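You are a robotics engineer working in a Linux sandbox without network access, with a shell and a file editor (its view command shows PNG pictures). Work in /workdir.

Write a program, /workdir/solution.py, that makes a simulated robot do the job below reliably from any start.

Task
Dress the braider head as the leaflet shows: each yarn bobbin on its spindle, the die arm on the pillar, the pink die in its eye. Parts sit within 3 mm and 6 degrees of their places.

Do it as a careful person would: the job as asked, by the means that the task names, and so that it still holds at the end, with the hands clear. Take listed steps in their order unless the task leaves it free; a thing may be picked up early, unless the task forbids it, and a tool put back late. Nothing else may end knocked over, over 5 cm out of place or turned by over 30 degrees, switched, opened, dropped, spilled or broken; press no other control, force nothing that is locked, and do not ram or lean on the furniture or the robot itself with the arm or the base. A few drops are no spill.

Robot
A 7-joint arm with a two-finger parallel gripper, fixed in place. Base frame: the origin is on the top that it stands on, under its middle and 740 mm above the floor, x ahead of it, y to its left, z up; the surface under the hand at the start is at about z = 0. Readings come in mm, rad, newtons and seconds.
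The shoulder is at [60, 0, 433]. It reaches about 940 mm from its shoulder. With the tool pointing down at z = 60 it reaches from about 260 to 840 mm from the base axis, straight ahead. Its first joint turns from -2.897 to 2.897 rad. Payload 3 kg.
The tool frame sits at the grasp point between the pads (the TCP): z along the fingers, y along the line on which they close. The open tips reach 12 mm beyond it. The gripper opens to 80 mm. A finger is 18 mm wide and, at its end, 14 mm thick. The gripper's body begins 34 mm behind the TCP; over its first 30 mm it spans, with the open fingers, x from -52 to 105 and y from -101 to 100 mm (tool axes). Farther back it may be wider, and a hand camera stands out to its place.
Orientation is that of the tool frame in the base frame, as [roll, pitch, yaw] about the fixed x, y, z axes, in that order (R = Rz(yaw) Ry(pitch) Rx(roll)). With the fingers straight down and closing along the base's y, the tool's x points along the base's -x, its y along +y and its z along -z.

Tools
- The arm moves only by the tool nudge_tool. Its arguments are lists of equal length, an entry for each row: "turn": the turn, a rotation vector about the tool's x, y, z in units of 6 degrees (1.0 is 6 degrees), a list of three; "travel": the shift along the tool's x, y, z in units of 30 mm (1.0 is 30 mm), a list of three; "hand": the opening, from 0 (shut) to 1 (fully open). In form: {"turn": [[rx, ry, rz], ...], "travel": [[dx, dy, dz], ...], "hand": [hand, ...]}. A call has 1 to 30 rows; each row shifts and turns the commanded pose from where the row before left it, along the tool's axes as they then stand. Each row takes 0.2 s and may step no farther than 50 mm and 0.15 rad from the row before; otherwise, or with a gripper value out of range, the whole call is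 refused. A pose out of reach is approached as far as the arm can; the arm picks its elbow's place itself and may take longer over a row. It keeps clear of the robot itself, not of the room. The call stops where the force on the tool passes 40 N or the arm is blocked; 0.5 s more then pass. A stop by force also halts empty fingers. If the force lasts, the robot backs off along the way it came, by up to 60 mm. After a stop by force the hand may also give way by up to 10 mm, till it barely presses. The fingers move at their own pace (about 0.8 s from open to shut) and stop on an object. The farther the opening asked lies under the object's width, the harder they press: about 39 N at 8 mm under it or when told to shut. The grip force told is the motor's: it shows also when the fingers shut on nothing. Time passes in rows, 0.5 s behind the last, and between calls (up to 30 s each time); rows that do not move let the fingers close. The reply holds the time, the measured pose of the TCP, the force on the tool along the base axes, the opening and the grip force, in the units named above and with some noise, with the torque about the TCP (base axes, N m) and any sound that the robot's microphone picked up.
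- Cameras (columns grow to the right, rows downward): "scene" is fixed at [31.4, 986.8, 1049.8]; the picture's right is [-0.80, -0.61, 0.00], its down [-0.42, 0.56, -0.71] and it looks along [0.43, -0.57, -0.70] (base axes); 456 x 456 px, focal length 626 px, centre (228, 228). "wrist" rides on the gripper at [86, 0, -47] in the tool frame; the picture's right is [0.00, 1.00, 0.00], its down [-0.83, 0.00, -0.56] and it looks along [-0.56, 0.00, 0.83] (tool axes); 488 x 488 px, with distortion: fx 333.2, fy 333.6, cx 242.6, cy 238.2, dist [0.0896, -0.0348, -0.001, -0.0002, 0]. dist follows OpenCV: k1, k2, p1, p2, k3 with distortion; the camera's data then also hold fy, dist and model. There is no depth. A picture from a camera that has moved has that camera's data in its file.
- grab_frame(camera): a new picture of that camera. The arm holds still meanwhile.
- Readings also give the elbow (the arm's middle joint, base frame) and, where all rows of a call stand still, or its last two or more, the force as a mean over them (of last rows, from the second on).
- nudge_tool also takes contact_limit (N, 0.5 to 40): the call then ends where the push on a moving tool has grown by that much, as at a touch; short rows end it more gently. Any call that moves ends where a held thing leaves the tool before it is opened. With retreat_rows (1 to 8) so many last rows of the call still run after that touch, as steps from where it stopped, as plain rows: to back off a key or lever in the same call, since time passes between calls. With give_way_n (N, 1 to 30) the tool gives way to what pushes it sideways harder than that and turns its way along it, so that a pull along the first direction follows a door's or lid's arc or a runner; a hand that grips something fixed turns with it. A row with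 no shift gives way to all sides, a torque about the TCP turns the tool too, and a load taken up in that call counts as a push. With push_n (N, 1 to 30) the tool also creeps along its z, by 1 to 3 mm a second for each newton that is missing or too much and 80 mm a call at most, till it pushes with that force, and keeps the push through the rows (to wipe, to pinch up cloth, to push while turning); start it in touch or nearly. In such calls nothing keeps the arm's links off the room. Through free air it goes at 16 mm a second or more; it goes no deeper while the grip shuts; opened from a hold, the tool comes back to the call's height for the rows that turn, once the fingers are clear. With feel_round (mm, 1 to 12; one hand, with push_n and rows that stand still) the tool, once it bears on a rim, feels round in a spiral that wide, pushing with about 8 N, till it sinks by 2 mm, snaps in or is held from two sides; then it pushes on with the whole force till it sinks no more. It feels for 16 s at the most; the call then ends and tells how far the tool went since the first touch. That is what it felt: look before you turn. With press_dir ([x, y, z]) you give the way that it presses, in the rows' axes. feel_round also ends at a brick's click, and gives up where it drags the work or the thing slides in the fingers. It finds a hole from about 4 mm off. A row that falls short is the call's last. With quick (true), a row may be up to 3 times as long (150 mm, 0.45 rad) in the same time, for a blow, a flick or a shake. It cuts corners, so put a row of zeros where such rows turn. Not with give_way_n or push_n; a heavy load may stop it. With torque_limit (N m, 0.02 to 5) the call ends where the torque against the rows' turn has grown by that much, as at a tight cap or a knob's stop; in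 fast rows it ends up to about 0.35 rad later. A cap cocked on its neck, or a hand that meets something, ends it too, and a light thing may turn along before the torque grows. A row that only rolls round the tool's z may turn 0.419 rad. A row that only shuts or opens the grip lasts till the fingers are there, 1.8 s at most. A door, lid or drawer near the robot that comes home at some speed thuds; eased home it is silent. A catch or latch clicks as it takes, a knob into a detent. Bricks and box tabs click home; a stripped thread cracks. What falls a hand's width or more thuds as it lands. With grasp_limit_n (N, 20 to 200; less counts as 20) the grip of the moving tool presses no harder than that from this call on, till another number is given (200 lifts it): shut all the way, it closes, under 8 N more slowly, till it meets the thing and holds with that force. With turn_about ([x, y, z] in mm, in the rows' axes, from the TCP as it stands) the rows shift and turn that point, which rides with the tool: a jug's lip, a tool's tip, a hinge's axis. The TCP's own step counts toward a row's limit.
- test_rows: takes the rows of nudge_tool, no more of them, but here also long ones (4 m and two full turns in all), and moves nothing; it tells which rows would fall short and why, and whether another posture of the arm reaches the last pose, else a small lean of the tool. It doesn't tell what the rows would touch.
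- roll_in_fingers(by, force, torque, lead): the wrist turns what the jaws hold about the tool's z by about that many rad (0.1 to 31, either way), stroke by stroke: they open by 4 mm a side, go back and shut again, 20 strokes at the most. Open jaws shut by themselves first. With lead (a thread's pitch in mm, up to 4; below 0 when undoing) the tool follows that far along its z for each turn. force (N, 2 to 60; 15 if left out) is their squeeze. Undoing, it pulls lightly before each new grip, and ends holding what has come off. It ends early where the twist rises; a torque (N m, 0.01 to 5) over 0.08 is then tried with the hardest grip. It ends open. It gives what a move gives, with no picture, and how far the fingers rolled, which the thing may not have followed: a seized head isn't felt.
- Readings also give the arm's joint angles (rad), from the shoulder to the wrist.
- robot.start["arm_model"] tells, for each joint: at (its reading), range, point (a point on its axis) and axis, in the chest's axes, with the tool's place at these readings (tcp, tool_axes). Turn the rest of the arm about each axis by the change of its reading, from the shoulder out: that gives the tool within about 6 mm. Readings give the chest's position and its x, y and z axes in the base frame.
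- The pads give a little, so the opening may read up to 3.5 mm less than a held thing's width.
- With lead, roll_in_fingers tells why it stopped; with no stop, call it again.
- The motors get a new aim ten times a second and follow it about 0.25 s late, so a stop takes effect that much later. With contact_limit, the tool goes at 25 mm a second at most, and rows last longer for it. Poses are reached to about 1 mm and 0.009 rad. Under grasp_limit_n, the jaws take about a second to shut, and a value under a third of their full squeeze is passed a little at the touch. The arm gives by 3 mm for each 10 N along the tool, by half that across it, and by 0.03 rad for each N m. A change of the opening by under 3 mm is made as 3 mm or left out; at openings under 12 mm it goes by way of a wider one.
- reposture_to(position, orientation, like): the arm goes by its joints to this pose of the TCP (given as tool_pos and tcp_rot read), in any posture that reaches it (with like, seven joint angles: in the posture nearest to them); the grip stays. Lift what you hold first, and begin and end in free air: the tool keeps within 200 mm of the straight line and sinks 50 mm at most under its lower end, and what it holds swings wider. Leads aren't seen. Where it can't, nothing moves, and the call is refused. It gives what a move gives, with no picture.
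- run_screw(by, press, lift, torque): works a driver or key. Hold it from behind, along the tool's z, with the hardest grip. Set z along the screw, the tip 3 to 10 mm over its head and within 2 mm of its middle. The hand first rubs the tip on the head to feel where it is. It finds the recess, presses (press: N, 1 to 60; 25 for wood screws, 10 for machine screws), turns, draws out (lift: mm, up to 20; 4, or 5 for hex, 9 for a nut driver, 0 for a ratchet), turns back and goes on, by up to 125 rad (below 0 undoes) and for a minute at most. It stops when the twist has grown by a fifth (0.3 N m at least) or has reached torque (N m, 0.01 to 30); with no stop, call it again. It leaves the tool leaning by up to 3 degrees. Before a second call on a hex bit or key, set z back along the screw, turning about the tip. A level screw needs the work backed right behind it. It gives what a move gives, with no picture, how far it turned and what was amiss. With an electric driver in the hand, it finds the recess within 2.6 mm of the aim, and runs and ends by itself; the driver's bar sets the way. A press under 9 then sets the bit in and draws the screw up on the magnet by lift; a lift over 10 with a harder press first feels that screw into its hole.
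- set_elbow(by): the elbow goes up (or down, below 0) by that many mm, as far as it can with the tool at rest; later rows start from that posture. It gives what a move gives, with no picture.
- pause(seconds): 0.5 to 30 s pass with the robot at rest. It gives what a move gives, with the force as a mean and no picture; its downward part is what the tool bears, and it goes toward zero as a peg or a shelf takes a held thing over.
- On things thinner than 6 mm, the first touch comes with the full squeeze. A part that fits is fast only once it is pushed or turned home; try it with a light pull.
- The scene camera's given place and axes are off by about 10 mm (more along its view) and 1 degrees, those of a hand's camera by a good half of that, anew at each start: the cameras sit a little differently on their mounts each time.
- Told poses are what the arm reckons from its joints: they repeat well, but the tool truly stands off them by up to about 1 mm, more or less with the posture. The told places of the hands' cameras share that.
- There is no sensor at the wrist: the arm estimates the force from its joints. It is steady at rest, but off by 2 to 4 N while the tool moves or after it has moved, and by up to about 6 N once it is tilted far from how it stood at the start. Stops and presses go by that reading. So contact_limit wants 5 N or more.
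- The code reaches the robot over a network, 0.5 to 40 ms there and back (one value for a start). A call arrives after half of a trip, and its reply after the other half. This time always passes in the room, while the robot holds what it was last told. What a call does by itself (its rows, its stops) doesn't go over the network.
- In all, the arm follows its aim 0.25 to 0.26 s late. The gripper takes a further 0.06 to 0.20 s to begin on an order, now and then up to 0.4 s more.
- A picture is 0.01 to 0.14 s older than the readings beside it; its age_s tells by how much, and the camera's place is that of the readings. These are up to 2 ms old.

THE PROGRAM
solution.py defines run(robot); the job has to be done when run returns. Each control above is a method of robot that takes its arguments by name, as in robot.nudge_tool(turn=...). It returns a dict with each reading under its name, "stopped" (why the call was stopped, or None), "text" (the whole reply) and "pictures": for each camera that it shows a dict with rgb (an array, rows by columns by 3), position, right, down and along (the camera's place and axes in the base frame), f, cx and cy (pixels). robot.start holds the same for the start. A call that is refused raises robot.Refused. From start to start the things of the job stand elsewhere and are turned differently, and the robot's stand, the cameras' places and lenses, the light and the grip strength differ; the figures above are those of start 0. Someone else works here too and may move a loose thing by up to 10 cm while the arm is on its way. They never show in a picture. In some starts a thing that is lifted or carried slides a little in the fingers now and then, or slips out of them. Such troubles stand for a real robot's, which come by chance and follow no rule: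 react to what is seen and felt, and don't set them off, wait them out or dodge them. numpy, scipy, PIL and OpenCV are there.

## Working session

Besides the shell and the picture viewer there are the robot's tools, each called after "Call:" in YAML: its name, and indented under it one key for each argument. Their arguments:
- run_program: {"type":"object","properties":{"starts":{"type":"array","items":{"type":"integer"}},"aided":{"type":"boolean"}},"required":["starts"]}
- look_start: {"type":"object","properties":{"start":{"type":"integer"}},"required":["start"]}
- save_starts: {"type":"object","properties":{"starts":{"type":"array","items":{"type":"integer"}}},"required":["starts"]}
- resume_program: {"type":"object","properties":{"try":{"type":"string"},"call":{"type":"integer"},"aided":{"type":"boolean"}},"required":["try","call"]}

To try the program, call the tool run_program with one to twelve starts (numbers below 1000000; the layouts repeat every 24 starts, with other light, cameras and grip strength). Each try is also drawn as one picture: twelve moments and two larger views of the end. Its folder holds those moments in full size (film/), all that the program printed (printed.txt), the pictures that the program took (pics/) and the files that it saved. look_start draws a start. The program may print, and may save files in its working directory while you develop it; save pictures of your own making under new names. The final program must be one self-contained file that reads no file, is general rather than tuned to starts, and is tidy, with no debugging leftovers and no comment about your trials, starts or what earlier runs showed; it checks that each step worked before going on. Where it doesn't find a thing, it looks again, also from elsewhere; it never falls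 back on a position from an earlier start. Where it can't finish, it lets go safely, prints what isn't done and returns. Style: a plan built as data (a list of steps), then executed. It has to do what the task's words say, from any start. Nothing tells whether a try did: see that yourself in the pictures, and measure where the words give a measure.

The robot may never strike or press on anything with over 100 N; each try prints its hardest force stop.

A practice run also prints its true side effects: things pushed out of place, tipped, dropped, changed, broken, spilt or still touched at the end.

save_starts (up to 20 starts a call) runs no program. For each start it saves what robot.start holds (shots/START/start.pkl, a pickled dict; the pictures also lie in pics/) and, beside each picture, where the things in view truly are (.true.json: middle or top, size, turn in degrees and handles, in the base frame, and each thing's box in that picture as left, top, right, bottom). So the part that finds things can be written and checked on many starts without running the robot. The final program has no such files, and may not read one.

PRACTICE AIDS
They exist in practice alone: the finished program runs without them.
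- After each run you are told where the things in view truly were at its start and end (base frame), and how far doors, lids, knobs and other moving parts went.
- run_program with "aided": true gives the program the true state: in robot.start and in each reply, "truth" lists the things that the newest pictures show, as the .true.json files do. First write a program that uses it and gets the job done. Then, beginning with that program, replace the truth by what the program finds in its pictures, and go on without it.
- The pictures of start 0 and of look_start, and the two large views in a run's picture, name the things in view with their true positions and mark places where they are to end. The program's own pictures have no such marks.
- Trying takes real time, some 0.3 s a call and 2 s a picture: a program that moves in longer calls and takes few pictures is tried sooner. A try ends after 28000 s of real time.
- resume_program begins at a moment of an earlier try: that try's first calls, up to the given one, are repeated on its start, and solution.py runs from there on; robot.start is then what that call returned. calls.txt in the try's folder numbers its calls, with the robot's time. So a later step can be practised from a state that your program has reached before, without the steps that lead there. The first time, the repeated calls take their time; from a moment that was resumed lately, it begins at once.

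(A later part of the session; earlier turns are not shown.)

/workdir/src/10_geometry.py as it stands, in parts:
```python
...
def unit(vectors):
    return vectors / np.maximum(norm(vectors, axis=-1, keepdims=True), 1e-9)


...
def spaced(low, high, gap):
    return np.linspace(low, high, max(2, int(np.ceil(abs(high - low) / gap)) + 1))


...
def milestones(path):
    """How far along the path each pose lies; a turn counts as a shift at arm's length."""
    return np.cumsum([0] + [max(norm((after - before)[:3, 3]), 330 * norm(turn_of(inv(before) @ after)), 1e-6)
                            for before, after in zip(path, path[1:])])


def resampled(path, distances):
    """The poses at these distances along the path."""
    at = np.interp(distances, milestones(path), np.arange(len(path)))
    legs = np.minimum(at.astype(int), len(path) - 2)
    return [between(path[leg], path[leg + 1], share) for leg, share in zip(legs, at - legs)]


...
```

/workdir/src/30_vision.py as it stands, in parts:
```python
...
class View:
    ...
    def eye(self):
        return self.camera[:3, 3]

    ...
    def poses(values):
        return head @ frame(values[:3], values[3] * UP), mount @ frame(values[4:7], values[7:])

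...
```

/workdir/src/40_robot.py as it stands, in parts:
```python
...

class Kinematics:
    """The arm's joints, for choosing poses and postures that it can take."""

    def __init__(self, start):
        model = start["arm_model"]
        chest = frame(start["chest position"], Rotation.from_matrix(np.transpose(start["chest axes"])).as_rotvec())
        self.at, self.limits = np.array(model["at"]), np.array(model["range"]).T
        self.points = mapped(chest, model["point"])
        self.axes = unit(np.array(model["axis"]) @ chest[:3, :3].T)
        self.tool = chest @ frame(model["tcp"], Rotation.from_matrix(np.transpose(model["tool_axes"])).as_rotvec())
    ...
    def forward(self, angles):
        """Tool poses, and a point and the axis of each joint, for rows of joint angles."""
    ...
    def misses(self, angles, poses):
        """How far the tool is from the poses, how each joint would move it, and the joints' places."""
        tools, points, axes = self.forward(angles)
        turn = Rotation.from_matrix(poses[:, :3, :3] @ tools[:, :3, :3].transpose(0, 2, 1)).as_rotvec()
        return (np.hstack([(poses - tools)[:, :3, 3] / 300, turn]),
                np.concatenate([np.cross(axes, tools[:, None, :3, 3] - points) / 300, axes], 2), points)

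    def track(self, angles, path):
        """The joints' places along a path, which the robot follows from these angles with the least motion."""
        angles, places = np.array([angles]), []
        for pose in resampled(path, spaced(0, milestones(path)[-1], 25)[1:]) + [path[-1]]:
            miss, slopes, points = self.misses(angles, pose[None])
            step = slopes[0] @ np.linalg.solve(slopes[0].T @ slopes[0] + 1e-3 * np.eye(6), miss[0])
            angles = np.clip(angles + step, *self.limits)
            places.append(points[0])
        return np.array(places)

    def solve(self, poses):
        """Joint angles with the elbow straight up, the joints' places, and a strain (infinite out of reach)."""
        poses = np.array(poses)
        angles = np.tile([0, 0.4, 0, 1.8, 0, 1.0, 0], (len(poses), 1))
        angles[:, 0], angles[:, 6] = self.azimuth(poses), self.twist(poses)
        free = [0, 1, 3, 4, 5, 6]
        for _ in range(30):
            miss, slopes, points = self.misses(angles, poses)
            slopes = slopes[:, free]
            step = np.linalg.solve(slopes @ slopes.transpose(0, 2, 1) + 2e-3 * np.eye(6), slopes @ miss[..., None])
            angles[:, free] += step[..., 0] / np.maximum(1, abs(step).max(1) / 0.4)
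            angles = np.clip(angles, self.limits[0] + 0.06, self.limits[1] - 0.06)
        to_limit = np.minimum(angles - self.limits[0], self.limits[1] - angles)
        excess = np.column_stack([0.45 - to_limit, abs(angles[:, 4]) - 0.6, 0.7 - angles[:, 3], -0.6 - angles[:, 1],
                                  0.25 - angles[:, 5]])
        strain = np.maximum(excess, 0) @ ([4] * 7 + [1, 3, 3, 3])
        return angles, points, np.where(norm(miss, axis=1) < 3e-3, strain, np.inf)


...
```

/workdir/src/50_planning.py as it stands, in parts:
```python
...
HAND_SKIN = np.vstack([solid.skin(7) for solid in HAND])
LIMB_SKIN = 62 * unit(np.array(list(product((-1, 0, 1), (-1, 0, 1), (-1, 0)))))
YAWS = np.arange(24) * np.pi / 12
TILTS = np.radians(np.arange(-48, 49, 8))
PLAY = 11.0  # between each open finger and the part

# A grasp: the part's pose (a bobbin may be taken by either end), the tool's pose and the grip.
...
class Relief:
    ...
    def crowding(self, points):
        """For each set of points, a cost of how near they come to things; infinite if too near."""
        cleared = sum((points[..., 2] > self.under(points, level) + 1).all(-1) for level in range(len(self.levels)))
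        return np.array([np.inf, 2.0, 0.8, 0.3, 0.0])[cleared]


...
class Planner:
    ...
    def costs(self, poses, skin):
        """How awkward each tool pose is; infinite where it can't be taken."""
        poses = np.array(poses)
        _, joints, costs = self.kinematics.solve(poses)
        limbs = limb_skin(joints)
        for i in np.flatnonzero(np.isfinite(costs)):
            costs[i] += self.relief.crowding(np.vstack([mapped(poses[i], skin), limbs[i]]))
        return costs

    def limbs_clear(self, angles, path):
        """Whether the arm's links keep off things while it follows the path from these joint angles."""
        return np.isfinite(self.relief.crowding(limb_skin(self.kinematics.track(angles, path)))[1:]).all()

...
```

```bash
cd /workdir; cat src/60_job*
```

```text
# ---------------------------------------------------------------- the job

ROUNDS, TRIES = 3, 10  # through the plan, and at each step in a round
CRUISE = 335.0  # the TCP's height for swinging over everything on the bench
STANDOFF = 60.0  # from the last look at a part down to its grasp

# Looks at the head for calibration: yaw from the head's azimuth, tilt (degrees), sideways aim and height.
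HIGH_LOOKS = [(0, -25, 130, CRUISE), (0, -25, -130, CRUISE), (-100, 0, 0, CRUISE), (100, -30, 0, CRUISE),
              (170, 0, 110, CRUISE), (170, -30, -110, CRUISE)]
LOW_LOOKS = [(170, 0, 0, 200), (80, 0, 0, 200), (0, 0, 0, 200), (-90, 0, 0, 200)]
# Looks for parts: the spot of the bench, in the head's frame, and the height.
SEARCH = [(along, across, CRUISE) for along, across in
          ((-100, -300), (150, -230), (-90, 330), (-150, 0), (100, -430), (150, 230), (0, 480), (-150, -470))]
CLOSE_SEARCH = [(along, across, 230) for across in range(-450, 451, 150) for along in (-150, 20, 190)]

# What the hand holds: the part's pose in the tool frame now and as it was taken, and a view from then.
Held = namedtuple("Held", "part grip pose taken view")


def sure(kind, quality):
    """Whether a fit is good enough to believe; white yarn hardly stands out from the bench."""
    return quality > (0.42 if kind.name == "white bobbin" else 0.6)


class Job:
    """What the robot knows of the bench, and the things that it can do there."""

    def __init__(self, robot):
        self.robot, self.arm, self.kinematics = robot, Arm(robot), Kinematics(robot.start)
        self.mount = inv(self.arm.pose) @ camera_pose(robot.start["pictures"]["wrist"])
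        self.grey = (128, 128, 128)
        self.head = self.leaflet = self.held = None
        self.parts, self.ready = [], False

    def solids(self, without=None):
        found = STAND + [solid for part in self.parts if part is not without for solid in part.solids]
        if self.head is not None:
            found += moved(HEAD, self.head)
        if self.leaflet is not None:
            found += moved(LEAFLET, self.leaflet) + moved(WALL, self.head)
        return found

    def planner(self, without=None):
        return Planner(self.kinematics, self.solids(without), self.head)

    def loose(self, name):
        return [part for part in self.parts if part.kind.name == name and not part.place]

    # ---- looking

    def picture(self):
        picture = self.robot.grab_frame(camera="wrist")["pictures"]["wrist"]
        return View(picture, self.arm.pose @ self.mount, self.arm.pose, self.arm.opening, self.grey)

    def passable(self, planner, path):
        """Whether the arm can follow the path from here, with its links clear of things."""
        return planner.limbs_clear(self.arm.reading["joint angles"], [self.arm.aim] + path) and self.arm.reaches(path)

    def ways_up(self, planner):
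        """Routes to cruising height, toward the middle of the arm's reach; the plainest come first."""
        start = self.arm.aim
        foot, azimuth = self.kinematics.points[0] * [1, 1, 0], self.kinematics.azimuth(start)
        for lift, least, lean in product((90, 0), (380, 480), (0, -0.3, -0.6, 0.3)):
            point = foot + np.clip(norm((start[:3, 3] - foot)[:2]), least, 680) * radial(azimuth) + CRUISE * UP
            end = frame(point, lean * radial(azimuth + np.pi / 2)) @ frame(turn=turn_of(start))
            low = shifted(start, min(lift, CRUISE - start[2, 3]) * UP)
            yield planner.route(low, end, hand_skin(self.arm.opening), 70)

    def rise(self):
        if self.arm.aim[2, 3] < CRUISE - 5:
            planner = self.planner()
            plainest = next(self.ways_up(planner))
            self.arm.follow(next((way for way in self.ways_up(planner) if self.passable(planner, way)), plainest))
        if self.arm.aim[2, 3] < CRUISE - 25:
            raise Setback("the hand could not be raised")

    def look_at(self, target, yaw=None, tilt=np.radians(-25), height=CRUISE):
        """A wrist picture of the target, from as near to that yaw, tilt and height as the arm can get."""
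        self.rise()
        if self.arm.jaws < 1:
            self.arm.set_jaws(80)
        yaw = self.kinematics.azimuth(frame(target)) if yaw is None else yaw
        turns = np.array(list(product(wrapped(YAWS), np.radians([-34, -25, -12, 0, 12]))))
        poses = []
        for turn, lean in turns:
            camera = hand_pose(height * UP, yaw + turn, lean) @ self.mount
            ray = camera[:3, :3] @ [0, -0.12, 1]
            hit = camera[:3, 3] + ray * (target[2] - camera[2, 3]) / ray[2]
            poses.append(hand_pose((*(target - hit)[:2], height), yaw + turn, lean))
        above = [shifted(pose, (CRUISE - height) * UP) for pose in poses]
        angles, _, strain = self.kinematics.solve(above)
        costs = self.planner().costs(poses, hand_skin(80)) + strain + abs(turns[:, 0]) + 3 * abs(turns[:, 1] - tilt)
        for i in np.argsort(costs)[:8]:
            if np.isfinite(costs[i]) and self.arm.swing(above[i], angles[i]):
                if height < CRUISE:
                    self.arm.go([poses[i]])
                return self.picture()
        raise Setback("the camera could not be brought to look at a spot")

    def renewed(self, view):
        """The view with the latest calibration."""
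        view.camera, view.rgb = view.tool @ self.mount, view.raw / np.float32(self.grey)
        return view

    def find_head(self):
        """A first wrist view of the head; the scene camera tells where to begin."""
        scene = self.robot.start["pictures"]["scene"]
        guess, _ = spot_head(View(scene, camera_pose(scene)), (350, 0), 750)
        for target in [guess[:3, 3], *(470 * radial(np.radians([0, 35, -35, 70, -70])))]:
            view = self.look_at(target + PLATE_TOP * UP)
            head, score = spot_head(view, target, 260)
            if score > 5.5:
                self.head = head
                return view
        raise Setback("the braider head was not found")

    def find_leaflet(self):
        """The pose of the leaflet, which stands in the hand's way beside the pillar."""
        for along, side in product((200, 100), (1, -1)):
            with suppress(Setback):
                views = [self.look_at(mapped(self.head, (along, side * aside, 110)), bearing(self.head[:3, 0]), 0.0)
                         for aside in (170, 300)]
                leaflet, score = spot_leaflet(views, self.head, side)
                if score > 1.6:
                    return leaflet
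        raise Setback("the leaflet was not found")

    def head_views(self, looks):
        azimuth, views = self.kinematics.azimuth(self.head), []
        for yaw, tilt, aside, height in looks:
            yaw = azimuth + np.radians(yaw)
            target = self.head[:3, 3] + aside * radial(yaw + np.pi / 2) + PLATE_TOP * UP
            views.append(self.look_at(target, yaw, np.radians(tilt), height))
        return views

    def calibrate(self, views, reaches):
        self.grey = plate_colour(views, self.head)
        views = [self.renewed(view) for view in views]
        level = shifted(self.head, -self.head[2, 3] * UP)
        head, mount, quality = fit_head(views, level, self.mount, (15, 15, 1, 0.1), (8, 8, 8, 0.02, 0.02, 0.02), reaches)
        if quality < 0.5:
            raise Setback("the head's pictures do not agree with each other")
        self.head, self.mount = head, mount

    def take_stock(self):
        """Find the head, calibrate the wrist camera on it, and find the leaflet and the parts."""
        self.head = self.leaflet = None
        views = [self.find_head()] + self.head_views(HIGH_LOOKS)
        self.calibrate(views, (14, 10, 6, 4, 3, 2))
        self.head, lead = face_pillar(views, self.head)
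        if lead < 0.1:
            raise Setback("the pillar was not found")
        self.leaflet = self.find_leaflet()
        views += self.head_views(LOW_LOOKS)
        self.calibrate(views, (5, 3, 2, 2))
        for view in views[:3]:
            self.notice(self.renewed(view))
        self.search([step.part for step in PLAN], SEARCH)
        self.ready = True

    def notice(self, view):
        """Bring the list of loose parts up to date with a view."""
        for part in [part for part in self.parts if not part.place]:
            others = self.solids(part)
            ends = np.vstack([solid.rims(12)[0] for solid in part.solids])
            if view.shows(ends, others).mean() > 0.8 and (part.middle - view.eye)[2] < -0.65 * norm(part.middle - view.eye):
                part.pose, quality = fit_part(part.kind, part.pose, [view], others, ON_BENCH)
                if not sure(part.kind, quality + 0.08):
                    self.parts.remove(part)
        ahead = view.camera[:3, 2]
        for kind, poses in spot_parts(view, view.eye - ahead * view.eye[2] / ahead[2]):
            others, middle = self.solids(), Part(kind, poses[0]).middle
            along, across, _ = mapped(inv(self.head), middle)
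            top = middle + (35 * UP if kind.name in BOBBIN_TINTS and poses[0][2, 2] > 0.9 else 0)
            on_bench = -270 < along < 400 and abs(across) < 600 and np.hypot(along, across) > 122
            if on_bench and view.shows(top[None], others, 12)[0]:
                pose, quality = best_fit(kind, poses, view, others)
                found = Part(kind, pose)
                if sure(kind, quality) and all(norm(found.middle - part.middle) > 22 for part in self.parts):
                    self.parts.append(found)

    def search(self, names, looks):
        """Look over the bench till loose parts of all these names are known; true if they are."""
        def complete():
            return all(len(self.loose(name)) >= names.count(name) for name in names)

        for along, across, height in looks:
            if complete():
                break
            self.rise()
            with suppress(Setback):
                self.notice(self.look_at(mapped(self.head, (along, across, 20)), height=height))
        return complete()

    # ---- places

    def seat_of(self, place):
        """The pose of a part that sits at a place, and how deep it goes on there."""
        if place == "pillar":
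            return self.head @ frame((PILLAR, 0, COLLAR_TOP), np.pi * UP), PEG_TOP - COLLAR_TOP
        if place == "eye":
            return self.occupant("pillar").pose @ frame((PILLAR, 0, -2)), 14.0
        return self.head @ frame(SPINDLES[int(place[-1]) - 1] + CARRIER_TOP * UP), SPINDLE_TOP - CARRIER_TOP

    def occupant(self, place):
        return next((part for part in self.parts if part.place == place), None)

    def choose(self, step):
        """The loose part that goes to the step's place if all of its kind take the shortest ways."""
        parts = self.loose(step.part)
        places = [step.place] + [other.place for other in PLAN if other.part == step.part
                                 and other != step and not self.occupant(other.place)]
        count = min(len(parts), len(places))
        seats = [self.seat_of(place)[0][:3, 3] for place in places[:count]]
        return min(permutations(parts, count),
                   key=lambda order: sum(norm(part.middle - seat) for part, seat in zip(order, seats)))[0]

    # ---- handling

    def floor(self, part):
        """How high to stay over the bench: someone may have moved a bobbin into the way."""
        standing = any(other.kind.name in BOBBIN_TINTS and not other.place for other in self.parts if other is not part)
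        return 70.0 if standing else 0.0

    def carrying_route(self, planner, part, grip, start, hold, end):
        skin = np.vstack([hand_skin(grip.width)] + [solid.skin(6) for solid in moved(part.kind.solids, hold)])
        return planner.route(start, end, skin, self.floor(part), planner.way_round(start[:3, 3], end[:3, 3]))

    def rehearse(self, part, moves, depth):
        """The first of the moves that the arm can go through with from here, and the way to its start."""
        crowded, cleared = self.planner(), self.planner(part)
        for move in moves[:16]:
            stance, tool, grip = move.grasp
            hold = inv(tool) @ stance
            release = move.goal @ inv(hold)
            approach = crowded.route(self.arm.aim, shifted(tool, STANDOFF * UP), hand_skin(open_width(grip)), 70)
            carry = self.carrying_route(cleared, part, grip, tool, hold, shifted(release, (depth + 14) * UP))
            low_enough = all(pose[2, 3] < CRUISE + 10 for pose in approach + carry)
            if low_enough and self.passable(cleared, [*approach[::3], tool, *carry[::3], carry[-1], release]):
                return move, approach
        return None, None

    def pick(self, part, grasp, approach):
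        """Look at the part from close by, take it, and note how it sits in the hand."""
        name, hold = part.kind.name, inv(grasp.tool) @ grasp.stance
        self.arm.jaws = open_width(grasp.grip) / 80
        self.arm.go(approach)
        rivals = die_stances(part.middle) if name == "die" else []
        poses = [grasp.stance] + [pose for pose in rivals if not same_stance(pose, grasp.stance)]
        part.pose, quality = best_fit(part.kind, poses, self.picture(), self.solids(part), (16, 8, 4, 3))
        if not sure(part.kind, quality):
            self.parts.remove(part)
            raise Setback(f"the {name} is no longer where it was")
        tool = part.pose @ inv(hold)
        if norm((tool - grasp.tool)[:3, 3]) > 8 or not same_stance(part.pose, grasp.stance):
            raise Setback(f"the {name} does not lie as it seemed to")
        tool = hand_pose(tool[:3, 3], yaw_of(tool), tilt_of(grasp.tool))
        self.arm.go([shifted(tool, (STANDOFF - 8) * UP)], 40)
        if not self.arm.follow([tool], 25, contact_limit=10):
            if self.arm.pose[2, 3] > tool[2, 3] + 3:
                raise Setback(f"the hand met something on its way down to the {name}")
            self.arm.go([shifted(self.arm.aim, 1.5 * UP)], 20)
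        seen = inv(self.arm.pose) @ part.pose
        hold = shifted(hold, (seen - hold)[:3, 3] * [1, 0, 1])
        self.arm.set_jaws(0)
        if not self.grips(grasp.grip):
            self.arm.set_jaws(open_width(grasp.grip))
            self.parts.remove(part)
            raise Setback(f"the fingers missed the {name}")
        self.held = Held(part, grasp.grip, hold, hold, self.picture())

    def grips(self, grip):
        return -4.5 < self.arm.opening - grip.width < 3 if grip.seats else self.arm.opening > 8

    def check_hold(self):
        if not self.grips(self.held.grip):
            raise Setback(f"the {self.held.part.kind.name} slipped from the fingers")

    def measure_hold(self, view):
        """Note how far the held part has slid in the fingers."""
        self.check_hold()
        part, _, _, taken, first = self.held
        slide, quality = slide_between(part.kind, taken, first, view)
        if sure(part.kind, quality):
            slid = norm((slide @ taken - taken)[:3, 3]) > 2 or norm(turn_of(slide)) > 0.035
            self.held = self.held._replace(pose=slide @ taken if slid else taken)

    def lower(self, release, legs, force=8):
        """Go straight down to a touch, by legs of (height over release, speed); gives the height that is left."""
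        for height, speed in legs:
            if not self.arm.follow([shifted(release, height * UP)], speed, contact_limit=force):
                break
        self.check_hold()
        return self.arm.pose[2, 3] - release[2, 3]

    def put(self, goal, depth):
        """Carry the held part over the goal, lower it there by depth onto its seat, and let go."""
        part, grip, hold = self.held[:3]
        hover = shifted(goal @ inv(hold), (depth + 14) * UP)
        self.arm.go(self.carrying_route(self.planner(part), part, grip, self.arm.aim, hold, hover), 90)
        for attempt in range(3):
            self.measure_hold(self.picture())
            release = goal @ inv(self.held.pose)
            self.arm.go([shifted(release, (depth + 8) * UP)], 40)
            legs = [(depth - 8, 10), (5, 25)] if depth > 20 else []
            left = self.lower(release, legs + [(-3 if depth else 0, 10)])
            if attempt and left > depth - 7:
                self.arm.feel_in(5, 8)
                release = shifted(release, (self.arm.aim - release)[:3, 3] * [1, 1, 0])
                left = self.arm.pose[2, 3] - release[2, 3]
            if 2 < left < depth - 7:
                left = self.lower(release, [(-3, 15)], 18)
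            if left < depth / 3 or not depth:
                break
            self.arm.go([shifted(self.arm.aim, (depth + 14 - left) * UP)], 40)
        else:
            raise Setback(f"the {part.kind.name} does not go on")
        self.arm.set_jaws(open_width(grip))
        self.held = None
        self.parts.remove(part)
        self.arm.go([shifted(self.arm.aim, STANDOFF * UP)], 80)

    def transfer(self, part, goals, depth=0):
        """Take the part to one of the goals; false if there is no way to."""
        move, approach = self.rehearse(part, self.planner(part).moves(part, goals, depth > 0), depth)
        if move:
            self.pick(part, move.grasp, approach)
            self.put(move.goal, depth)
        return move is not None

    def make_handier(self, part, seats):
        """Move a part to where it can be taken for seating, or at least into the open, or clear round it."""
        planner = self.planner(part)
        for turn in part.kind.rests[:3]:
            goals = planner.parking(part, turn)
            if planner.moves(part, goals, False) and self.transfer(
                    part, [goal for goal in goals if planner.moves(Part(part.kind, goal), seats, True)]):
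                return True
        if part.kind.name == "die" and part.pose[2, 2] < -0.9:
            if self.transfer(part, [shifted(goal, 10 * UP) for goal in planner.parking(part, TIPPED)]):
                return True
        if self.transfer(part, planner.parking(part, turn_of(part.pose), part.middle)):
            return True
        near = [other for other in self.parts if not other.place and 0 < norm(other.middle - part.middle) < 150]
        return any(self.transfer(other, self.planner(other).parking(other, turn_of(other.pose), part.middle))
                   for other in sorted(near, key=lambda other: norm(other.middle - part.middle)))

    def set_down(self):
        """Put what the hand still holds on a free spot of the bench."""
        part, grip, hold = self.held[:3]
        planner = self.planner(part)
        self.arm.follow([shifted(self.arm.aim, 20 * UP)], 40)
        for turn in part.kind.rests:
            goals = planner.parking(part, turn)
            if goals:
                releases = np.array(goals) @ inv(hold)
                costs = planner.costs(releases, hand_skin(grip.width, open_width(grip))) + 2 * slant(releases)
                if np.isfinite(costs.min()):
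                    return self.put(goals[costs.argmin()], 0)
        raise Setback("there is no free spot on the bench")

    def let_go(self):
        """Empty the hand without dropping anything; what it held has to be found anew."""
        part = self.held.part
        if self.arm.opening > 5:
            try:
                self.set_down()
            except Setback:
                if self.arm.opening > 5:
                    self.arm.follow([shifted(self.arm.aim, (15 - self.arm.aim[2, 3]) * UP)], 25, contact_limit=8)
        if self.held:
            self.arm.set_jaws(self.arm.opening + 2 * PLAY)
            self.parts.remove(part)
            self.held = None

    # ---- the steps

    def inspect(self, step, view):
        """The step's part as the view shows it at its place or, still loose, perched over it; else None."""
        kind, (seat, depth) = KINDS[step.part], self.seat_of(step.place)
        for lift in np.arange(0, depth + 1, 7):
            pose, quality = fit_part(kind, shifted(seat, lift * UP), [view], self.solids(),
                                     PERCHED if lift else ON_SEAT)
            if sure(kind, quality):
                part = Part(kind, pose)
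                off = part.middle - Part(kind, seat).middle
                if norm(off[:2]) < 3 and abs(off[2]) < 4.5 and norm(turn_of(inv(seat) @ pose)) < 0.1:
                    part.pose, part.place = shifted(pose, -off[2] * UP), step.place
                return part
        return None

    def confirm(self, step, view=None):
        """Whether the step's part sits at its place, looking again from two sides if the view leaves doubt."""
        expected, found = Part(KINDS[step.part], self.seat_of(step.place)[0]), None
        for aside in (None, -0.8, 0.8)[view is None:]:
            if aside:
                view = self.look_at(expected.middle, self.kinematics.azimuth(self.head) + aside, 0.0, 280)
            self.parts = [part for part in self.parts
                          if part.kind is not expected.kind or norm((part.pose - expected.pose)[:2, 3]) > 12]
            found = self.inspect(step, view) or found
            if found:
                self.parts.append(found)
                if found.place:
                    return True
        return False

    def attempt(self, step):
        """One go at a step: the part ends at its place or, if no grasp allows that, somewhere handier."""
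        if not self.search([step.part], SEARCH + CLOSE_SEARCH):
            raise Setback(f"no {step.part} was found")
        self.notice(self.look_at(self.choose(step).middle))
        if not self.loose(step.part):
            raise Setback(f"the {step.part} is no longer where it was")
        part = self.choose(step)
        seat, depth = self.seat_of(step.place)
        goals = [seat] if step.place == "pillar" else [seat @ frame(turn=yaw * UP) for yaw in YAWS]
        if self.transfer(part, goals, depth):
            if not self.confirm(step, self.picture()):
                raise Setback(f"the {step.part} does not sit at its place")
        elif self.make_handier(part, goals):
            self.recover()
        else:
            raise Setback(f"the {step.part} cannot be reached")

    def recover(self):
        """After a setback, get the hand empty and free, and see what has become of things."""
        where = self.arm.pose[:3, 3] * [1, 1, 0]
        if self.held:
            self.let_go()
        self.notice(self.look_at(where))

    def due(self, step):
        return not self.occupant(step.place) and all(map(self.occupant, step.needs))

    def do(self, step):
        """Work at a step till its part sits at its place, or the tries are used up."""
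        if step.needs and self.due(step):
            self.review()
        for _ in range(TRIES):
            if not self.due(step):
                return
            try:
                self.attempt(step)
            except Setback as setback:
                print(f"Setback at the {step.place}: {setback}")
                with suppress(Setback):
                    self.recover()
                    self.confirm(step)

    def review(self):
        """Look the head over; a part that no longer sits at its place counts as not done."""
        view = self.look_at(self.head[:3, 3] + SPINDLE_TOP * UP, height=300)
        for step in PLAN:
            if self.occupant(step.place) and all(map(self.occupant, step.needs)):
                self.confirm(step, view)

    def undone(self):
        return [step for step in PLAN if not self.occupant(step.place)]

    def withdraw(self):
        """End with the hand empty and clear of everything."""
        with suppress(Setback, self.robot.Refused):
            if self.held:
                self.let_go()
        with suppress(Setback, self.robot.Refused):
            self.rise()


def run(robot):
    job = Job(robot)
    for _ in range(ROUNDS):
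        try:
            if not job.ready:
                job.take_stock()
            for step in PLAN:
                job.do(step)
            job.review()
        except (Setback, robot.Refused, ValueError) as setback:
            print(f"Setback: {setback}")
        job.withdraw()
        if not job.undone():
            return
    for step in job.undone():
        print(f"Not done: {step.part} at the {step.place}")
```

```bash
cd /workdir; cat dev/common.py; cat dev/harness.py; cat dev/x_loop.py; cat dev/build.sh; ls runs | tail -40
```

```text
import glob,pickle,json,sys,time
exec(''.join(open(f).read() for f in sorted(glob.glob('/workdir/src/*.py'))))
np.set_printoptions(precision=2,suppress=True,linewidth=170)
def rpose(r): return frame(r['tool_pos'],Rotation.from_euler('xyz',r['tcp_rot']).as_rotvec())
def overlay(view,pts,col=(0,255,0),im=None,s=2):
    if im is None: im=cv2.resize(view.raw.astype(np.uint8),None,fx=s,fy=s,interpolation=cv2.INTER_CUBIC)
    if len(pts):
        for u,v in (view.project(np.asarray(pts))+.5)*s-.5: cv2.circle(im,(int(round(u*8)),int(round(v*8))),6,col,-1,cv2.LINE_AA,3)
    return im
def wire(view,solids,col=(0,255,0),im=None,s=2,gap=4):
    P=np.vstack([q.edges(view.eye,gap)[0] for q in solids]); P=P[view.shows(P,solids)]
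    return overlay(view,P,col,im,s)
def sheet(ims,n=3,path='/tmp/m.png',size=None):
    if size: ims=[cv2.resize(i,(size,size),interpolation=cv2.INTER_AREA) for i in ims]
    ims=list(ims)+[np.zeros_like(ims[0])]*(-len(ims)%n)
    cv2.imwrite(path,np.vstack([np.hstack(ims[i:i+n]) for i in range(0,len(ims),n)])[...,::-1])
def draw_fit(kind,pose,view,others=(),im=None,s=2,col=(0,255,0)):
    return overlay(view,part_marks(kind,pose,view,others)[0],col,im,s)
def load(run):
    F=pickle.load(open(glob.glob(f'/workdir/runs/{run}*/frames.pkl')[0] if 'start' not in run else f'/workdir/runs/{run}/frames.pkl','rb'))
    for f in F: f['v']=View(f['pic'],f['tool']@f['mount'],f['tool'],f['opening'],f['grey'])
    return F
def fitpic(f,s=2,crop=False):
    v=f['v']; im=overlay(v,[],s=s)
    for name,p0,p1,q in f.get('fits',[]):
        draw_fit(KINDS[name],p1,v,(),im,s)
        if crop:
            uv=v.project(np.vstack([x.rims(4)[0] for x in moved(KINDS[name].solids,p1)]))*s; c=(uv.min(0)+uv.max(0))/2; h=int(np.ptp(uv,axis=0).max()/2+20)
            im=cv2.getRectSubPix(im,(2*h,2*h),tuple(np.clip(c,0,488*s-1)))
    return im


# ======== development harness (not part of the final program)
import pickle as _pk, time as _tm, traceback as _tb
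np.set_printoptions(precision=1, suppress=True, linewidth=200)
_LOG = open('log.txt', 'w'); _FR = []; _ST = {}; _MV = []
import builtins
def log(*a): builtins.print(*a, file=_LOG, flush=True)
def _near(p):
    T = [t for t in _ST.get('truth') or [] if 'centre' in t and t['name'] in ('yarn bobbin', 'die arm', 'braiding die')]
    return min(T, key=lambda t: norm(np.array(t['centre']) - p)) if T else None
def _centre(kind, pose): return mapped(pose, {'die arm': (74.5, 0, 12), 'die': (0, 0, 14)}.get(kind.name, (0, 0, 35)))
def _cmp(kind, pose):
    c = _centre(kind, pose); t = _near(c)
    return f"{kind.name} {c} tilt {np.degrees(np.arccos(np.clip(pose[2,2],-1,1))):.1f}" + (f" yaw {np.degrees(bearing(pose[:3,0])):.1f}" if kind.name == 'die arm' else '') + (f" ERR {c - t['centre']} truetilt {t['tilt']} trueyaw {t['yaw']}" if t else '')
class _Proxy:
    def __init__(s, r): s._r = r; s.start = r.start; s.Refused = r.Refused; s.n = 0
    def __getattr__(s, k):
        def f(**kw):
            s.n += 1
            try: r = getattr(s._r, k)(**kw)
            except s.Refused as e: log('   ', s.n, k, 'REFUSED', e); raise
            if k == 'grab_frame': _ST['pic'] = r['pictures'][kw['camera']]; _ST['truth'] = r.get('truth'); return r
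            if k == 'test_rows':
                if 'every row' not in r['text']: log('   ', s.n, k, r['text'][:200])
                return r
            _MV.append((k, kw, {a: r[a] for a in ('joint angles', 'tool_pos', 'tcp_rot', 'stopped', 'elbow')}))
            ex = {a: b for a, b in kw.items() if a not in ('turn', 'travel', 'hand', 'position', 'orientation', 'like', 'press_dir')}
            note = [l for l in r['text'].split('\n') if any(w in l for w in ('reach', 'went', 'sound', 'thud', 'click'))]
            log('   ', s.n, k[:5], len(kw.get('hand', [])), ex or '', f"t={r['t']:.0f}", np.array(r['tool_pos']), 'F', np.array(r['force']), 'o', r['opening'], r['grip_force'], 'q', np.array(r['joint angles']), r['stopped'] or '', note or '')
            return r
        return f
def _wrap(cls, name, after=None, before=None):
    f = getattr(cls, name) if cls else globals()[name]
    def g(*a, **k):
        if before: before(*a, **k)
        try: r = f(*a, **k)
        except Setback as e: log('SETBACK in', name, e); raise
        if after: after(r, *a, **k)
        return r
    if cls: setattr(cls, name, g)
    else: globals()[name] = g
def _pic(v, j):
    v.index = len(_FR); log('  picture', v.index)
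    _FR.append(dict(pic=_ST['pic'], tool=v.tool, opening=j.arm.opening, truth=_ST['truth'], mount=j.mount, grey=j.grey, head=j.head, leaflet=j.leaflet,
                    parts=[(p.kind.name, p.pose, p.place) for p in j.parts], held=j.held and j.held.part.kind.name))
def _fit(r, kind, pose, views, others, spread, *a, **k):
    if _ST.get('quiet'): return
    _FR[views[-1].index].setdefault('fits', []).append((kind.name, pose, r[0], r[1]))
    log('  fit', f'q={r[1]:.2f}', 'moved', _centre(kind, r[0]) - _centre(kind, pose), _cmp(kind, r[0]))
def _noticed(r, j, v):
    _ST['quiet'] = False; log('  noticed', [f'{p.kind.name[:5]}{p.middle.round().astype(int).tolist()}' for p in j.parts if not p.place])
_wrap(Job, 'picture', _pic); _wrap(None, 'fit_part', _fit)
def _best(r, kind, poses, view, *a):
    _ST['quiet'] = _ST['was']; _fit(r, kind, poses[0], [view], 0, 0)
_wrap(None, 'best_fit', _best, lambda *a: _ST.update(was=_ST.get('quiet'), quiet=True))
_wrap(Job, 'notice', _noticed, lambda *a: _ST.update(quiet=True))
_wrap(None, 'fit_head', lambda r, *a, **k: log('head', r[0][:3, 3], f'{np.degrees(bearing(r[0][:3, 0])):.2f}', 'mount', r[1][:3, 3], turn_of(r[1]) * 1000, f'q={r[2]:.2f}'))
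_wrap(None, 'spot_head', lambda r, *a: log('spot_head', r[0][:2, 3], f'{r[1]:.1f}'))
_wrap(None, 'face_pillar', lambda r, *a: log('pillar lead', f'{r[1]:.2f}'))
_wrap(None, 'spot_leaflet', lambda r, v, h, s: log("leaflet", mapped(r[0], (0, 96.5, 0)), f'{np.degrees(bearing(r[0][:3, 0])):.0f} score {r[1]:.2f}', mapped(inv(h), r[0][:3, 3]), [(t['centre'], t['yaw']) for t in _ST['truth'] or [] if 'leaf' in t['name'] and 'centre' in t]))
_wrap(Job, 'attempt', None, lambda j, s: log('STEP', s))
_wrap(Planner, 'moves', lambda r, *a: log('  moves', len(r), [f'{m.cost:.1f}/{np.degrees(slant(m.grasp.tool)):.0f}/{m.grasp.grip.point[0]}/{m.grasp.grip.width}' for m in r[:3]]))
_wrap(Planner, 'limbs_clear', lambda r, *a: r or log('  LIMBS not clear'))
_wrap(Job, 'recover', None, lambda j: log('RECOVER'))
_wrap(Job, 'review', None, lambda j: log('REVIEW'))
_wrap(Job, 'measure_hold', lambda r, j, v: log('  hold', j.held.pose[:3, 3], np.degrees(turn_of(j.held.pose)), 'NOW', _cmp(j.held.part.kind, v.tool @ j.held.pose)))
#EXTRA
_run = run
def run(robot):
    t = _tm.process_time(); p = _Proxy(robot)
    try: _run(p)
    except Exception: log(_tb.format_exc()); builtins.print('CRASH', _tb.format_exc()[-300:])
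    finally:
        _pk.dump(_FR, open('frames.pkl', 'wb')); _pk.dump((robot.start['arm_model'], _MV), open('moves.pkl', 'wb')); log('cpu', _tm.process_time() - t, 'calls', p.n)
# seat a part, take it off again, drop it somewhere, and let the program recover
import builtins
print = lambda *a: log('PRINT', *a)
_do = Job.do; _D = {}
def _toss(j, step, r):
    part = j.occupant(step.place); part.place = None
    j.look_at(part.middle)
    for _ in range(40):
        spot = mapped(j.head, (r.uniform(-130, 130), r.uniform(-350, 350), 0))
        P = j.planner(part); rr = norm(spot[:2] - (60, 0))
        room = 90 if step.part == 'die arm' else ROOM
        if not (260 < rr < 740) or P.relief.under(spot + np.vstack([x * radial(YAWS) for x in (0, room / 2, room)]), 0).max() > 0: continue
        goals = [shifted(resting(part.kind, (0, r.uniform(*TILT), 0) if step.part != 'die arm' else (r.uniform(*TILT), 0, 0), spot, y), r.uniform(*HEIGHT) * UP) for y in r.uniform(0, 6.28, 3)]
        moves = P.moves(part, goals, True)
        depth = j.seat_of(step.place)[1]
        move, approach = j.rehearse(part, moves, 0)
        if not move: continue
        g = move.grasp; j.arm.jaws = open_width(g.grip) / 80; j.arm.go(approach); j.arm.go([g.tool], 25); j.arm.set_jaws(0)
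        j.arm.go([shifted(j.arm.aim, (depth + 15) * UP)], 30)
        hold = inv(g.tool) @ g.stance
        j.arm.go(j.carrying_route(P, part, g.grip, j.arm.aim, hold, move.goal @ inv(hold)), 150)
        j.arm.set_jaws(80); j.parts.remove(part); j.arm.follow([shifted(j.arm.aim, 40 * UP)])
        j.recover()
        T = [t for t in _ST['truth'] if 'centre' in t and t['name'][:4] == {'die': 'brai', 'die arm': 'die '}.get(step.part, 'yarn') and 'leaf' not in t['name'] and 'head' not in t['name']]
        t = min(T, key=lambda t: norm(t['centre'] - spot)) if T else {'centre': np.zeros(3), 'tilt': '?'}
        log('DROP', step.part, t); return f"t{t['tilt']}@{norm((t['centre'] - j.head[:3, 3])[:2]):.0f}"
def _loop(j, step):
    _do(j, step)
    r = _D.setdefault('rng', np.random.default_rng(int(abs(sum(j.robot.start['tool_pos']) * 10)) + SEED))
    out = []
    while TOSSES.get(step.place, 0) and j.occupant(step.place):
        TOSSES[step.place] -= 1
        try: what = _toss(j, step, r)
        except Setback as e:
            what = f'toss failed {e}'[:40]
            with suppress(Setback): j.arm.set_jaws(80); j.parts = [p for p in j.parts if p.place or p.kind.name != step.part]; j.recover()
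        _D['n'] = 0; _do(j, step); out.append(f"{what}:{'ok' if j.occupant(step.place) else 'FAIL'}{_D['n']}")
    if out: builtins.print(step.part, *out)
    if step.place == LAST or (out and 'FAIL' in out[-1]): raise KeyboardInterrupt
Job.do = _loop
_wrap(Job, 'attempt', None, lambda j, s: _D.update(n=_D.get('n', 0) + 1))
_run0 = run
def run(robot):
    try: _run0(robot)
    except KeyboardInterrupt: pass
#!/bin/bash
# build.sh [final | extra.py]
cd /workdir
if [ "$1" = final ]; then cat src/*.py > solution.py; else
cat src/*.py > solution.py
python3 - "$1" <<'P'
import sys
h=open('dev/harness.py').read()
if sys.argv[1]: h=h.replace('#EXTRA',open(sys.argv[1]).read())
open('solution.py','a').write(h)
P
fi
python3 -m py_compile solution.py && wc -l solution.py
011_start0
011_start10
011_start11
011_start2
011_start4
011_start5
011_start6
011_start7
011_start8
011_start9
014_start24
014_start25
014_start26
014_start27
014_start28
014_start34
015_start25
015_start27
015_start29
015_start31
015_start34
016_start34
017_start25
017_start27
017_start29
017_start31
018_start26
018_start30
018_start32
018_start35
019_start24
019_start30
019_start31
019_start34
020_start24
020_start30
020_start31
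020_start35
```

```bash
cd /workdir; cp -r src /tmp/src_ctx4; python3 - <<'P'
import re
p='src/40_robot.py'; s=open(p).read()
s=s.replace('''        """How far the tool is from the poses, how each joint would move it, and the joints' places."""
        tools, points, axes = self.forward(angles)
        turn = Rotation.from_matrix(poses[:, :3, :3] @ tools[:, :3, :3].transpose(0, 2, 1)).as_rotvec()
        return (np.hstack([(poses - tools)[:, :3, 3] / 300, turn]),
                np.concatenate([np.cross(axes, tools[:, None, :3, 3] - points) / 300, axes], 2), points)

    def track(self, angles, path):
        """The joints' places along a path, which the robot follows from these angles with the least motion."""
        angles, places = np.array([angles]), []
        for pose in resampled(path, spaced(0, milestones(path)[-1], 25)[1:]) + [path[-1]]:
            miss, slopes, points = self.misses(angles, pose[None])
            step = slopes[0] @ np.linalg.solve(slopes[0].T @ slopes[0] + 1e-3 * np.eye(6), miss[0])
            angles = np.clip(angles + step, *self.limits)
            places.append(points[0])
        return np.array(places)

    def solve(self, poses):
        """Joint angles with the elbow straight up, the joints' places, and a strain (infinite out of reach)."""''','''        """How far the tool is from the poses, and how each joint would move it."""
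        tools, points, axes = self.forward(angles)
        turn = Rotation.from_matrix(poses[:, :3, :3] @ tools[:, :3, :3].transpose(0, 2, 1)).as_rotvec()
        return (np.hstack([(poses - tools)[:, :3, 3] / 300, turn]),
                np.concatenate([np.cross(axes, tools[:, None, :3, 3] - points) / 300, axes], 2))

    def limb_skin(self, angles):
        """Points under the elbow, the forearm (which bulges along the sixth axis) and the wrist."""
        _, points, axes = self.forward(angles)
        elbow, forearm, wrist, flange = np.moveaxis(points[:, (2, 3, 5, 6)], 1, 0)
        spine = np.hstack([elbow[:, None], np.linspace(forearm, wrist, 8, axis=1),
                           np.linspace((forearm + wrist) / 2, wrist + 75 * axes[:, 5], 5, axis=1),
                           np.linspace(wrist, flange, 3, axis=1)])
        return (spine[:, :, None] + LIMB_SKIN).reshape(len(angles), -1, 3)

    def track(self, angles, path):
        """The joint angles along a path, which the robot follows from these angles with the least motion."""
        rows = [np.array(angles)]
        for pose in resampled(path, spaced(0, milestones(path)[-1], 25)[1:]) + [path[-1]]:
            (miss,), (slopes,) = self.misses(rows[-1][None], pose[None])
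            step = slopes @ np.linalg.solve(slopes.T @ slopes + 1e-3 * np.eye(6), miss)
            rows.append(np.clip(rows[-1] + step, *self.limits))
        return np.array(rows[1:])

    def solve(self, poses):
        """Joint angles for the poses with the elbow straight up, and their strain (infinite out of reach)."""''')
s=s.replace("miss, slopes, points = self.misses(angles, poses)\n            slopes = slopes[:, free]","miss, slopes = self.misses(angles, poses)\n            slopes = slopes[:, free]")
s=s.replace("return angles, points, np.where(","return angles, np.where(")
s=s.replace('''class Kinematics:
''','''LIMB_SKIN = 62 * unit(np.array(list(product((-1, 0, 1), (-1, 0, 1), (-1, 0)))))


class Kinematics:
''').replace("the robot\n\nLIMB","the robot\n\nLIMB")
open(p,'w').write(s)
p='src/50_planning.py'; s=open(p).read()
s=s.replace("LIMB_SKIN = 62 * unit(np.array(list(product((-1, 0, 1), (-1, 0, 1), (-1, 0)))))\n","")
s=re.sub(r'def limb_skin\(joints\):.*?\n\n\n','',s,flags=re.S,count=1)
s=s.replace('''        _, joints, costs = self.kinematics.solve(poses)
        limbs = limb_skin(joints)
''','''        angles, costs = self.kinematics.solve(poses)
        limbs = self.kinematics.limb_skin(angles)
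''')
s=s.replace('''        return np.isfinite(self.relief.crowding(limb_skin(self.kinematics.track(angles, path)))[1:]).all()''','''        limbs = self.kinematics.limb_skin(self.kinematics.track(angles, path))
        return np.isfinite(self.relief.crowding(limbs)).all()''')
open(p,'w').write(s)
p='src/60_job.py'; s=open(p).read()
s=s.replace("angles, _, strain = self.kinematics.solve(above)","angles, strain = self.kinematics.solve(above)")
open(p,'w').write(s)
P
grep -n "solve(\|limb_skin\|track(" src/*.py dev/*.py | grep -v linalg; grep -n "blocked\|force\b\|SETBACK in \(put\|go\|attempt\)" runs/020*/log.txt | cut -c1-330 | head -40
```

```text
src/40_robot.py:46:    def limb_skin(self, angles):
src/40_robot.py:55:    def track(self, angles, path):
src/40_robot.py:64:    def solve(self, poses):
src/50_planning.py:95:        angles, costs = self.kinematics.solve(poses)
src/50_planning.py:96:        limbs = self.kinematics.limb_skin(angles)
src/50_planning.py:103:        limbs = self.kinematics.limb_skin(self.kinematics.track(angles, path))
src/60_job.py:93:        angles, strain = self.kinematics.solve(above)
runs/020_start24/log.txt:94:    77 nudge 7 {'contact_limit': 8} t=126 [328.3 128.2 101.1] F [-0.8 -0.4  2.2] o 34.7 24.4 q [ 0.6  0.3 -0.1  2.8  0.   0.3 -0.1] stopped in row 6: the force on the tool changed by as much as was asked; the commanded pose now lies on the row's line, as far along as the tool got 
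runs/020_start24/log.txt:154:    122 nudge 7 {'contact_limit': 8} t=206 [328.2 128.2 102.1] F [ 0.7 -2.   0.1] o 34.4 25.7 q [-1.2  0.9  0.8  2.9 -0.6  0.1 -1.7] stopped in row 5: the force on the tool changed by as much as was asked; the commanded pose now lies on the row's line, as far along as the tool got 
runs/020_start24/log.txt:313:    196 nudge 7 {'contact_limit': 8} t=329 [491.  195.9 102.4] F [-3.  -4.3  5. ] o 34.4 25.7 q [ 0.1  1.3  0.5  1.2 -0.4  2.1 -2.9] stopped in row 7: the force on the tool changed by as much as was asked; the commanded pose now lies on the row's line, as far along as the tool got 
runs/020_start24/log.txt:401:    265 nudge 7 {'contact_limit': 8} t=447 [377.2 243.5 102.3] F [-1.  -2.   2.2] o 34.7 24.6 q [-0.1  0.6  0.6  2.4 -0.3  0.6 -2.4] stopped in row 6: the force on the tool changed by as much as was asked; the commanded pose now lies on the row's line, as far along as the tool got 
runs/020_start24/log.txt:456:    309 nudge 7 {'contact_limit': 8} t=522 [376.3 244.2 101.7] F [-1.1  1.7  5.2] o 34.1 25.0 q [ 1.1  0.9 -0.   2.1 -1.   1.5 -0.2] stopped in row 6: the force on the tool changed by as much as was asked; the commanded pose now lies on the row's line, as far along as the tool got 
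runs/020_start24/log.txt:491:    335 nudge 7 {'contact_limit': 8} t=564 [445.1  80.9 101. ] F [-0.8 -2.3  2. ] o 34.7 25.6 q [0.2 0.5 0.  2.4 0.1 0.7 0.1] stopped in row 6: the force on the tool changed by as much as was asked; the commanded pose now lies on the row's line, as far along as the tool got 
runs/020_start24/log.txt:525:    360 nudge 7 {'contact_limit': 8} t=605 [376.4  80.8 102.2] F [ 1.  -0.6  1.3] o 35.0 24.5 q [ 0.3  0.4  0.1  2.9  0.4 -0.1  0.7] stopped in row 7: the force on the tool changed by as much as was asked; the commanded pose now lies on the row's line, as far along as the tool got 
runs/020_start24/log.txt:580:    404 nudge 7 {'contact_limit': 8} t=682 [377.   80.8 102. ] F [-0.5 -0.8  2.3] o 34.4 25.1 q [ 0.3  0.4  0.1  2.9  0.2 -0.1  0.9] stopped in row 5: the force on the tool changed by as much as was asked; the commanded pose now lies on the row's line, as far along as the tool got 
runs/020_start24/log.txt:614:    429 nudge 7 {'contact_limit': 8} t=720 [328.7 196.1 101.8] F [ 0.6 -1.1  2.6] o 34.7 24.3 q [ 0.7  0.4 -0.1  2.8  0.   0.2 -0.2] stopped in row 6: the force on the tool changed by as much as was asked; the commanded pose now lies on the row's line, as far along as the tool got 
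runs/020_start24/log.txt:670:    472 nudge 16 {'contact_limit': 8} t=794 [329.1 195.4 109.5] F [1.4 2.  3.2] o 34.7 24.5 q [ 1.4  1.  -0.   2.3 -1.2  1.8  0.2] stopped in row 16: the arm was blocked (hand on something outside); the commanded pose is now the measured one 
runs/020_start24/log.txt:671:    473 nudge 7 {'contact_limit': 18} t=795 [329.1 195.4 109.4] F [1.4 1.9 3.2] o 34.7 25.0 q [ 1.4  1.  -0.   2.3 -1.2  1.8  0.2] stopped in row 3: the arm was blocked (hand on something outside); the commanded pose is now the measured one 
runs/020_start24/log.txt:722:    504 nudge 7 {'contact_limit': 8} t=846 [444.2 243.3 102. ] F [-0.4 -0.7  2.3] o 35.0 25.3 q [ 0.7  0.5 -0.1  2.5  0.2  0.2  1. ] stopped in row 6: the force on the tool changed by as much as was asked; the commanded pose now lies on the row's line, as far along as the tool got 
runs/020_start24/log.txt:1195:    787 nudge 7 {'contact_limit': 8} t=1324 [491.8 129.4 102.7] F [-0.2  0.4  2.2] o 35.0 24.9 q [ 0.2  0.5  0.1  2.5 -0.2  0.2 -0.4] stopped in row 6: the force on the tool changed by as much as was asked; the commanded pose now lies on the row's line, as far along as the tool got 
runs/020_start30/log.txt:94:    77 nudge 7 {'contact_limit': 8} t=127 [378.5 175.9 102.1] F [ 3.2 -2.6  1.3] o 34.5 20.1 q [ 0.6  0.4 -0.1  2.6 -0.7  0.3 -0.4] stopped in row 6: the force on the tool changed by as much as was asked; the commanded pose now lies on the row's line, as far along as the tool got 
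runs/020_start30/log.txt:287:SETBACK in attempt the red bobbin is no longer where it was
runs/020_start30/log.txt:288:SETBACK in attempt the red bobbin is no longer where it was
runs/020_start30/log.txt:458:    199 nudge 7 {'contact_limit': 8} t=391 [378.3 176.3 102.7] F [1.8 0.8 0.4] o 34.5 20.2 q [-0.1  0.5  0.5  2.6 -0.8  0.3 -2.6] stopped in row 7: the force on the tool changed by as much as was asked; the commanded pose now lies on the row's line, as far along as the tool got 
runs/020_start30/log.txt:492:    224 nudge 7 {'contact_limit': 8} t=435 [541.1 242.1 101.9] F [0.5 0.2 0.9] o 35.0 20.5 q [ 0.2  0.6  0.2  2.2 -0.3  0.4 -0.9] stopped in row 7: the force on the tool changed by as much as was asked; the commanded pose now lies on the row's line, as far along as the tool got 
runs/020_start30/log.txt:550:    271 nudge 7 {'contact_limit': 8} t=526 [539.9 245.  101.7] F [ 0.2  0.6 -0.6] o 34.9 19.2 q [ 0.1  1.3  0.7  1.1 -0.6  2.  -2.9] stopped in row 7: the force on the tool changed by as much as was asked; the commanded pose now lies on the row's line, as far along as the tool got 
runs/020_start30/log.txt:584:    296 nudge 7 {'contact_limit': 8} t=569 [425.7 291.5 101.3] F [0.2 0.  0.8] o 35.0 20.0 q [0.6 0.5 0.  2.4 0.2 0.4 0.4] stopped in row 7: the force on the tool changed by as much as was asked; the commanded pose now lies on the row's line, as far along as the tool got 
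runs/020_start30/log.txt:640:    340 nudge 7 {'contact_limit': 8} t=646 [426.  293.2 101.6] F [-0.2  1.5  0.4] o 34.5 20.2 q [ 1.1  0.7 -0.5  2.2  0.7  0.9 -3.1] stopped in row 6: the force on the tool changed by as much as was asked; the commanded pose now lies on the row's line, as far along as the tool got 
runs/020_start30/log.txt:674:    365 nudge 7 {'contact_limit': 8} t=687 [492.1 129.3 101.4] F [ 0.  -0.1  1.3] o 35.0 19.8 q [0.2 0.5 0.1 2.4 0.  0.4 0.3] stopped in row 6: the force on the tool changed by as much as was asked; the commanded pose now lies on the row's line, as far along as the tool got 
runs/020_start30/log.txt:708:    390 nudge 7 {'contact_limit': 8} t=731 [426.3 128.7 103. ] F [ 2.5 -1.9  1.7] o 34.9 20.3 q [-0.   0.4  0.2  2.6 -0.8  0.1 -1.6] stopped in row 6: the force on the tool changed by as much as was asked; the commanded pose now lies on the row's line, as far along as the tool got 
runs/020_start30/log.txt:861:    458 nudge 7 {'contact_limit': 8} t=874 [427.6 128.5 103.3] F [ 4.5 -0.4  0. ] o 34.5 20.2 q [ 0.3  0.4 -0.1  2.5 -1.8  0.1 -0.6] stopped in row 4: the force on the tool changed by as much as was asked; the commanded pose now lies on the row's line, as far along as the tool got 
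runs/020_start30/log.txt:862:    459 nudge 5 {'contact_limit': 18} t=876 [427.6 128.4 103.2] F [ 0.9 -0.2  2.2] o 34.5 20.5 q [ 0.3  0.4 -0.1  2.5 -1.8  0.1 -0.6] stopped in row 5: the force on the tool changed by as much as was asked; the commanded pose now lies on the row's line, as far along as the tool got 
runs/020_start30/log.txt:899:    487 nudge 7 {'contact_limit': 8} t=920 [378.2 243.8 102.3] F [-0.9 -0.8 -0.2] o 35.0 20.5 q [ 0.7  0.4 -0.   2.7  0.1  0.1 -0.2] stopped in row 7: the force on the tool changed by as much as was asked; the commanded pose now lies on the row's line, as far along as the tool got 
runs/020_start30/log.txt:948:SETBACK in attempt the arm fell short of its aim
runs/020_start30/log.txt:949:SETBACK in attempt the arm fell short of its aim
runs/020_start30/log.txt:1078:    568 nudge 20  t=1069 [676.7 269.   49.2] F [ 0.7  0.7 -0.3] o 34.3 19.5 q [ 0.5  1.1 -0.1  1.3  0.2  1.   0.3] stopped in row 19: the force on the tool passed its limit at 40 N (the readings are from after the stop); the commanded pose is now the measured one 
runs/020_start30/log.txt:1079:SETBACK in attempt stopped in row 19: the force on the tool passed its limit at 40 N (the readings are from after the stop); the commanded pose is now the measured one
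runs/020_start30/log.txt:1080:SETBACK in attempt stopped in row 19: the force on the tool passed its limit at 40 N (the readings are from after the stop); the commanded pose is now the measured one
runs/020_start30/log.txt:1081:PRINT Setback at the spindle 3: stopped in row 19: the force on the tool passed its limit at 40 N (the readings are from after the stop); the commanded pose is now the measured one
runs/020_start30/log.txt:1147:SETBACK in attempt the white bobbin is no longer where it was
runs/020_start30/log.txt:1148:SETBACK in attempt the white bobbin is no longer where it was
runs/020_start30/log.txt:1213:SETBACK in attempt the white bobbin is no longer where it was
runs/020_start30/log.txt:1214:SETBACK in attempt the white bobbin is no longer where it was
runs/020_start30/log.txt:1279:SETBACK in attempt the white bobbin is no longer where it was
runs/020_start30/log.txt:1280:SETBACK in attempt the white bobbin is no longer where it was
runs/020_start30/log.txt:1362:    715 nudge 7 {'contact_limit': 8} t=1293 [378.7 244.7 104.5] F [ 3.3  0.2 -0.2] o 34.3 19.6 q [ 1.3  0.8 -0.1  2.5 -1.7  1.4  0.1] stopped in row 5: the force on the tool changed by as much as was asked; the commanded pose now lies on the row's line, as far along as the tool got 
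runs/020_start30/log.txt:1363:    716 nudge 6 {'contact_limit': 18} t=1294 [378.7 244.9 104.3] F [2.9 0.  0. ] o 34.2 19.4 q [ 1.3  0.8 -0.1  2.5 -1.7  1.4  0.1] stopped in row 5: the force on the tool changed by as much as was asked; the commanded pose now lies on the row's line, as far along as the tool got 
```

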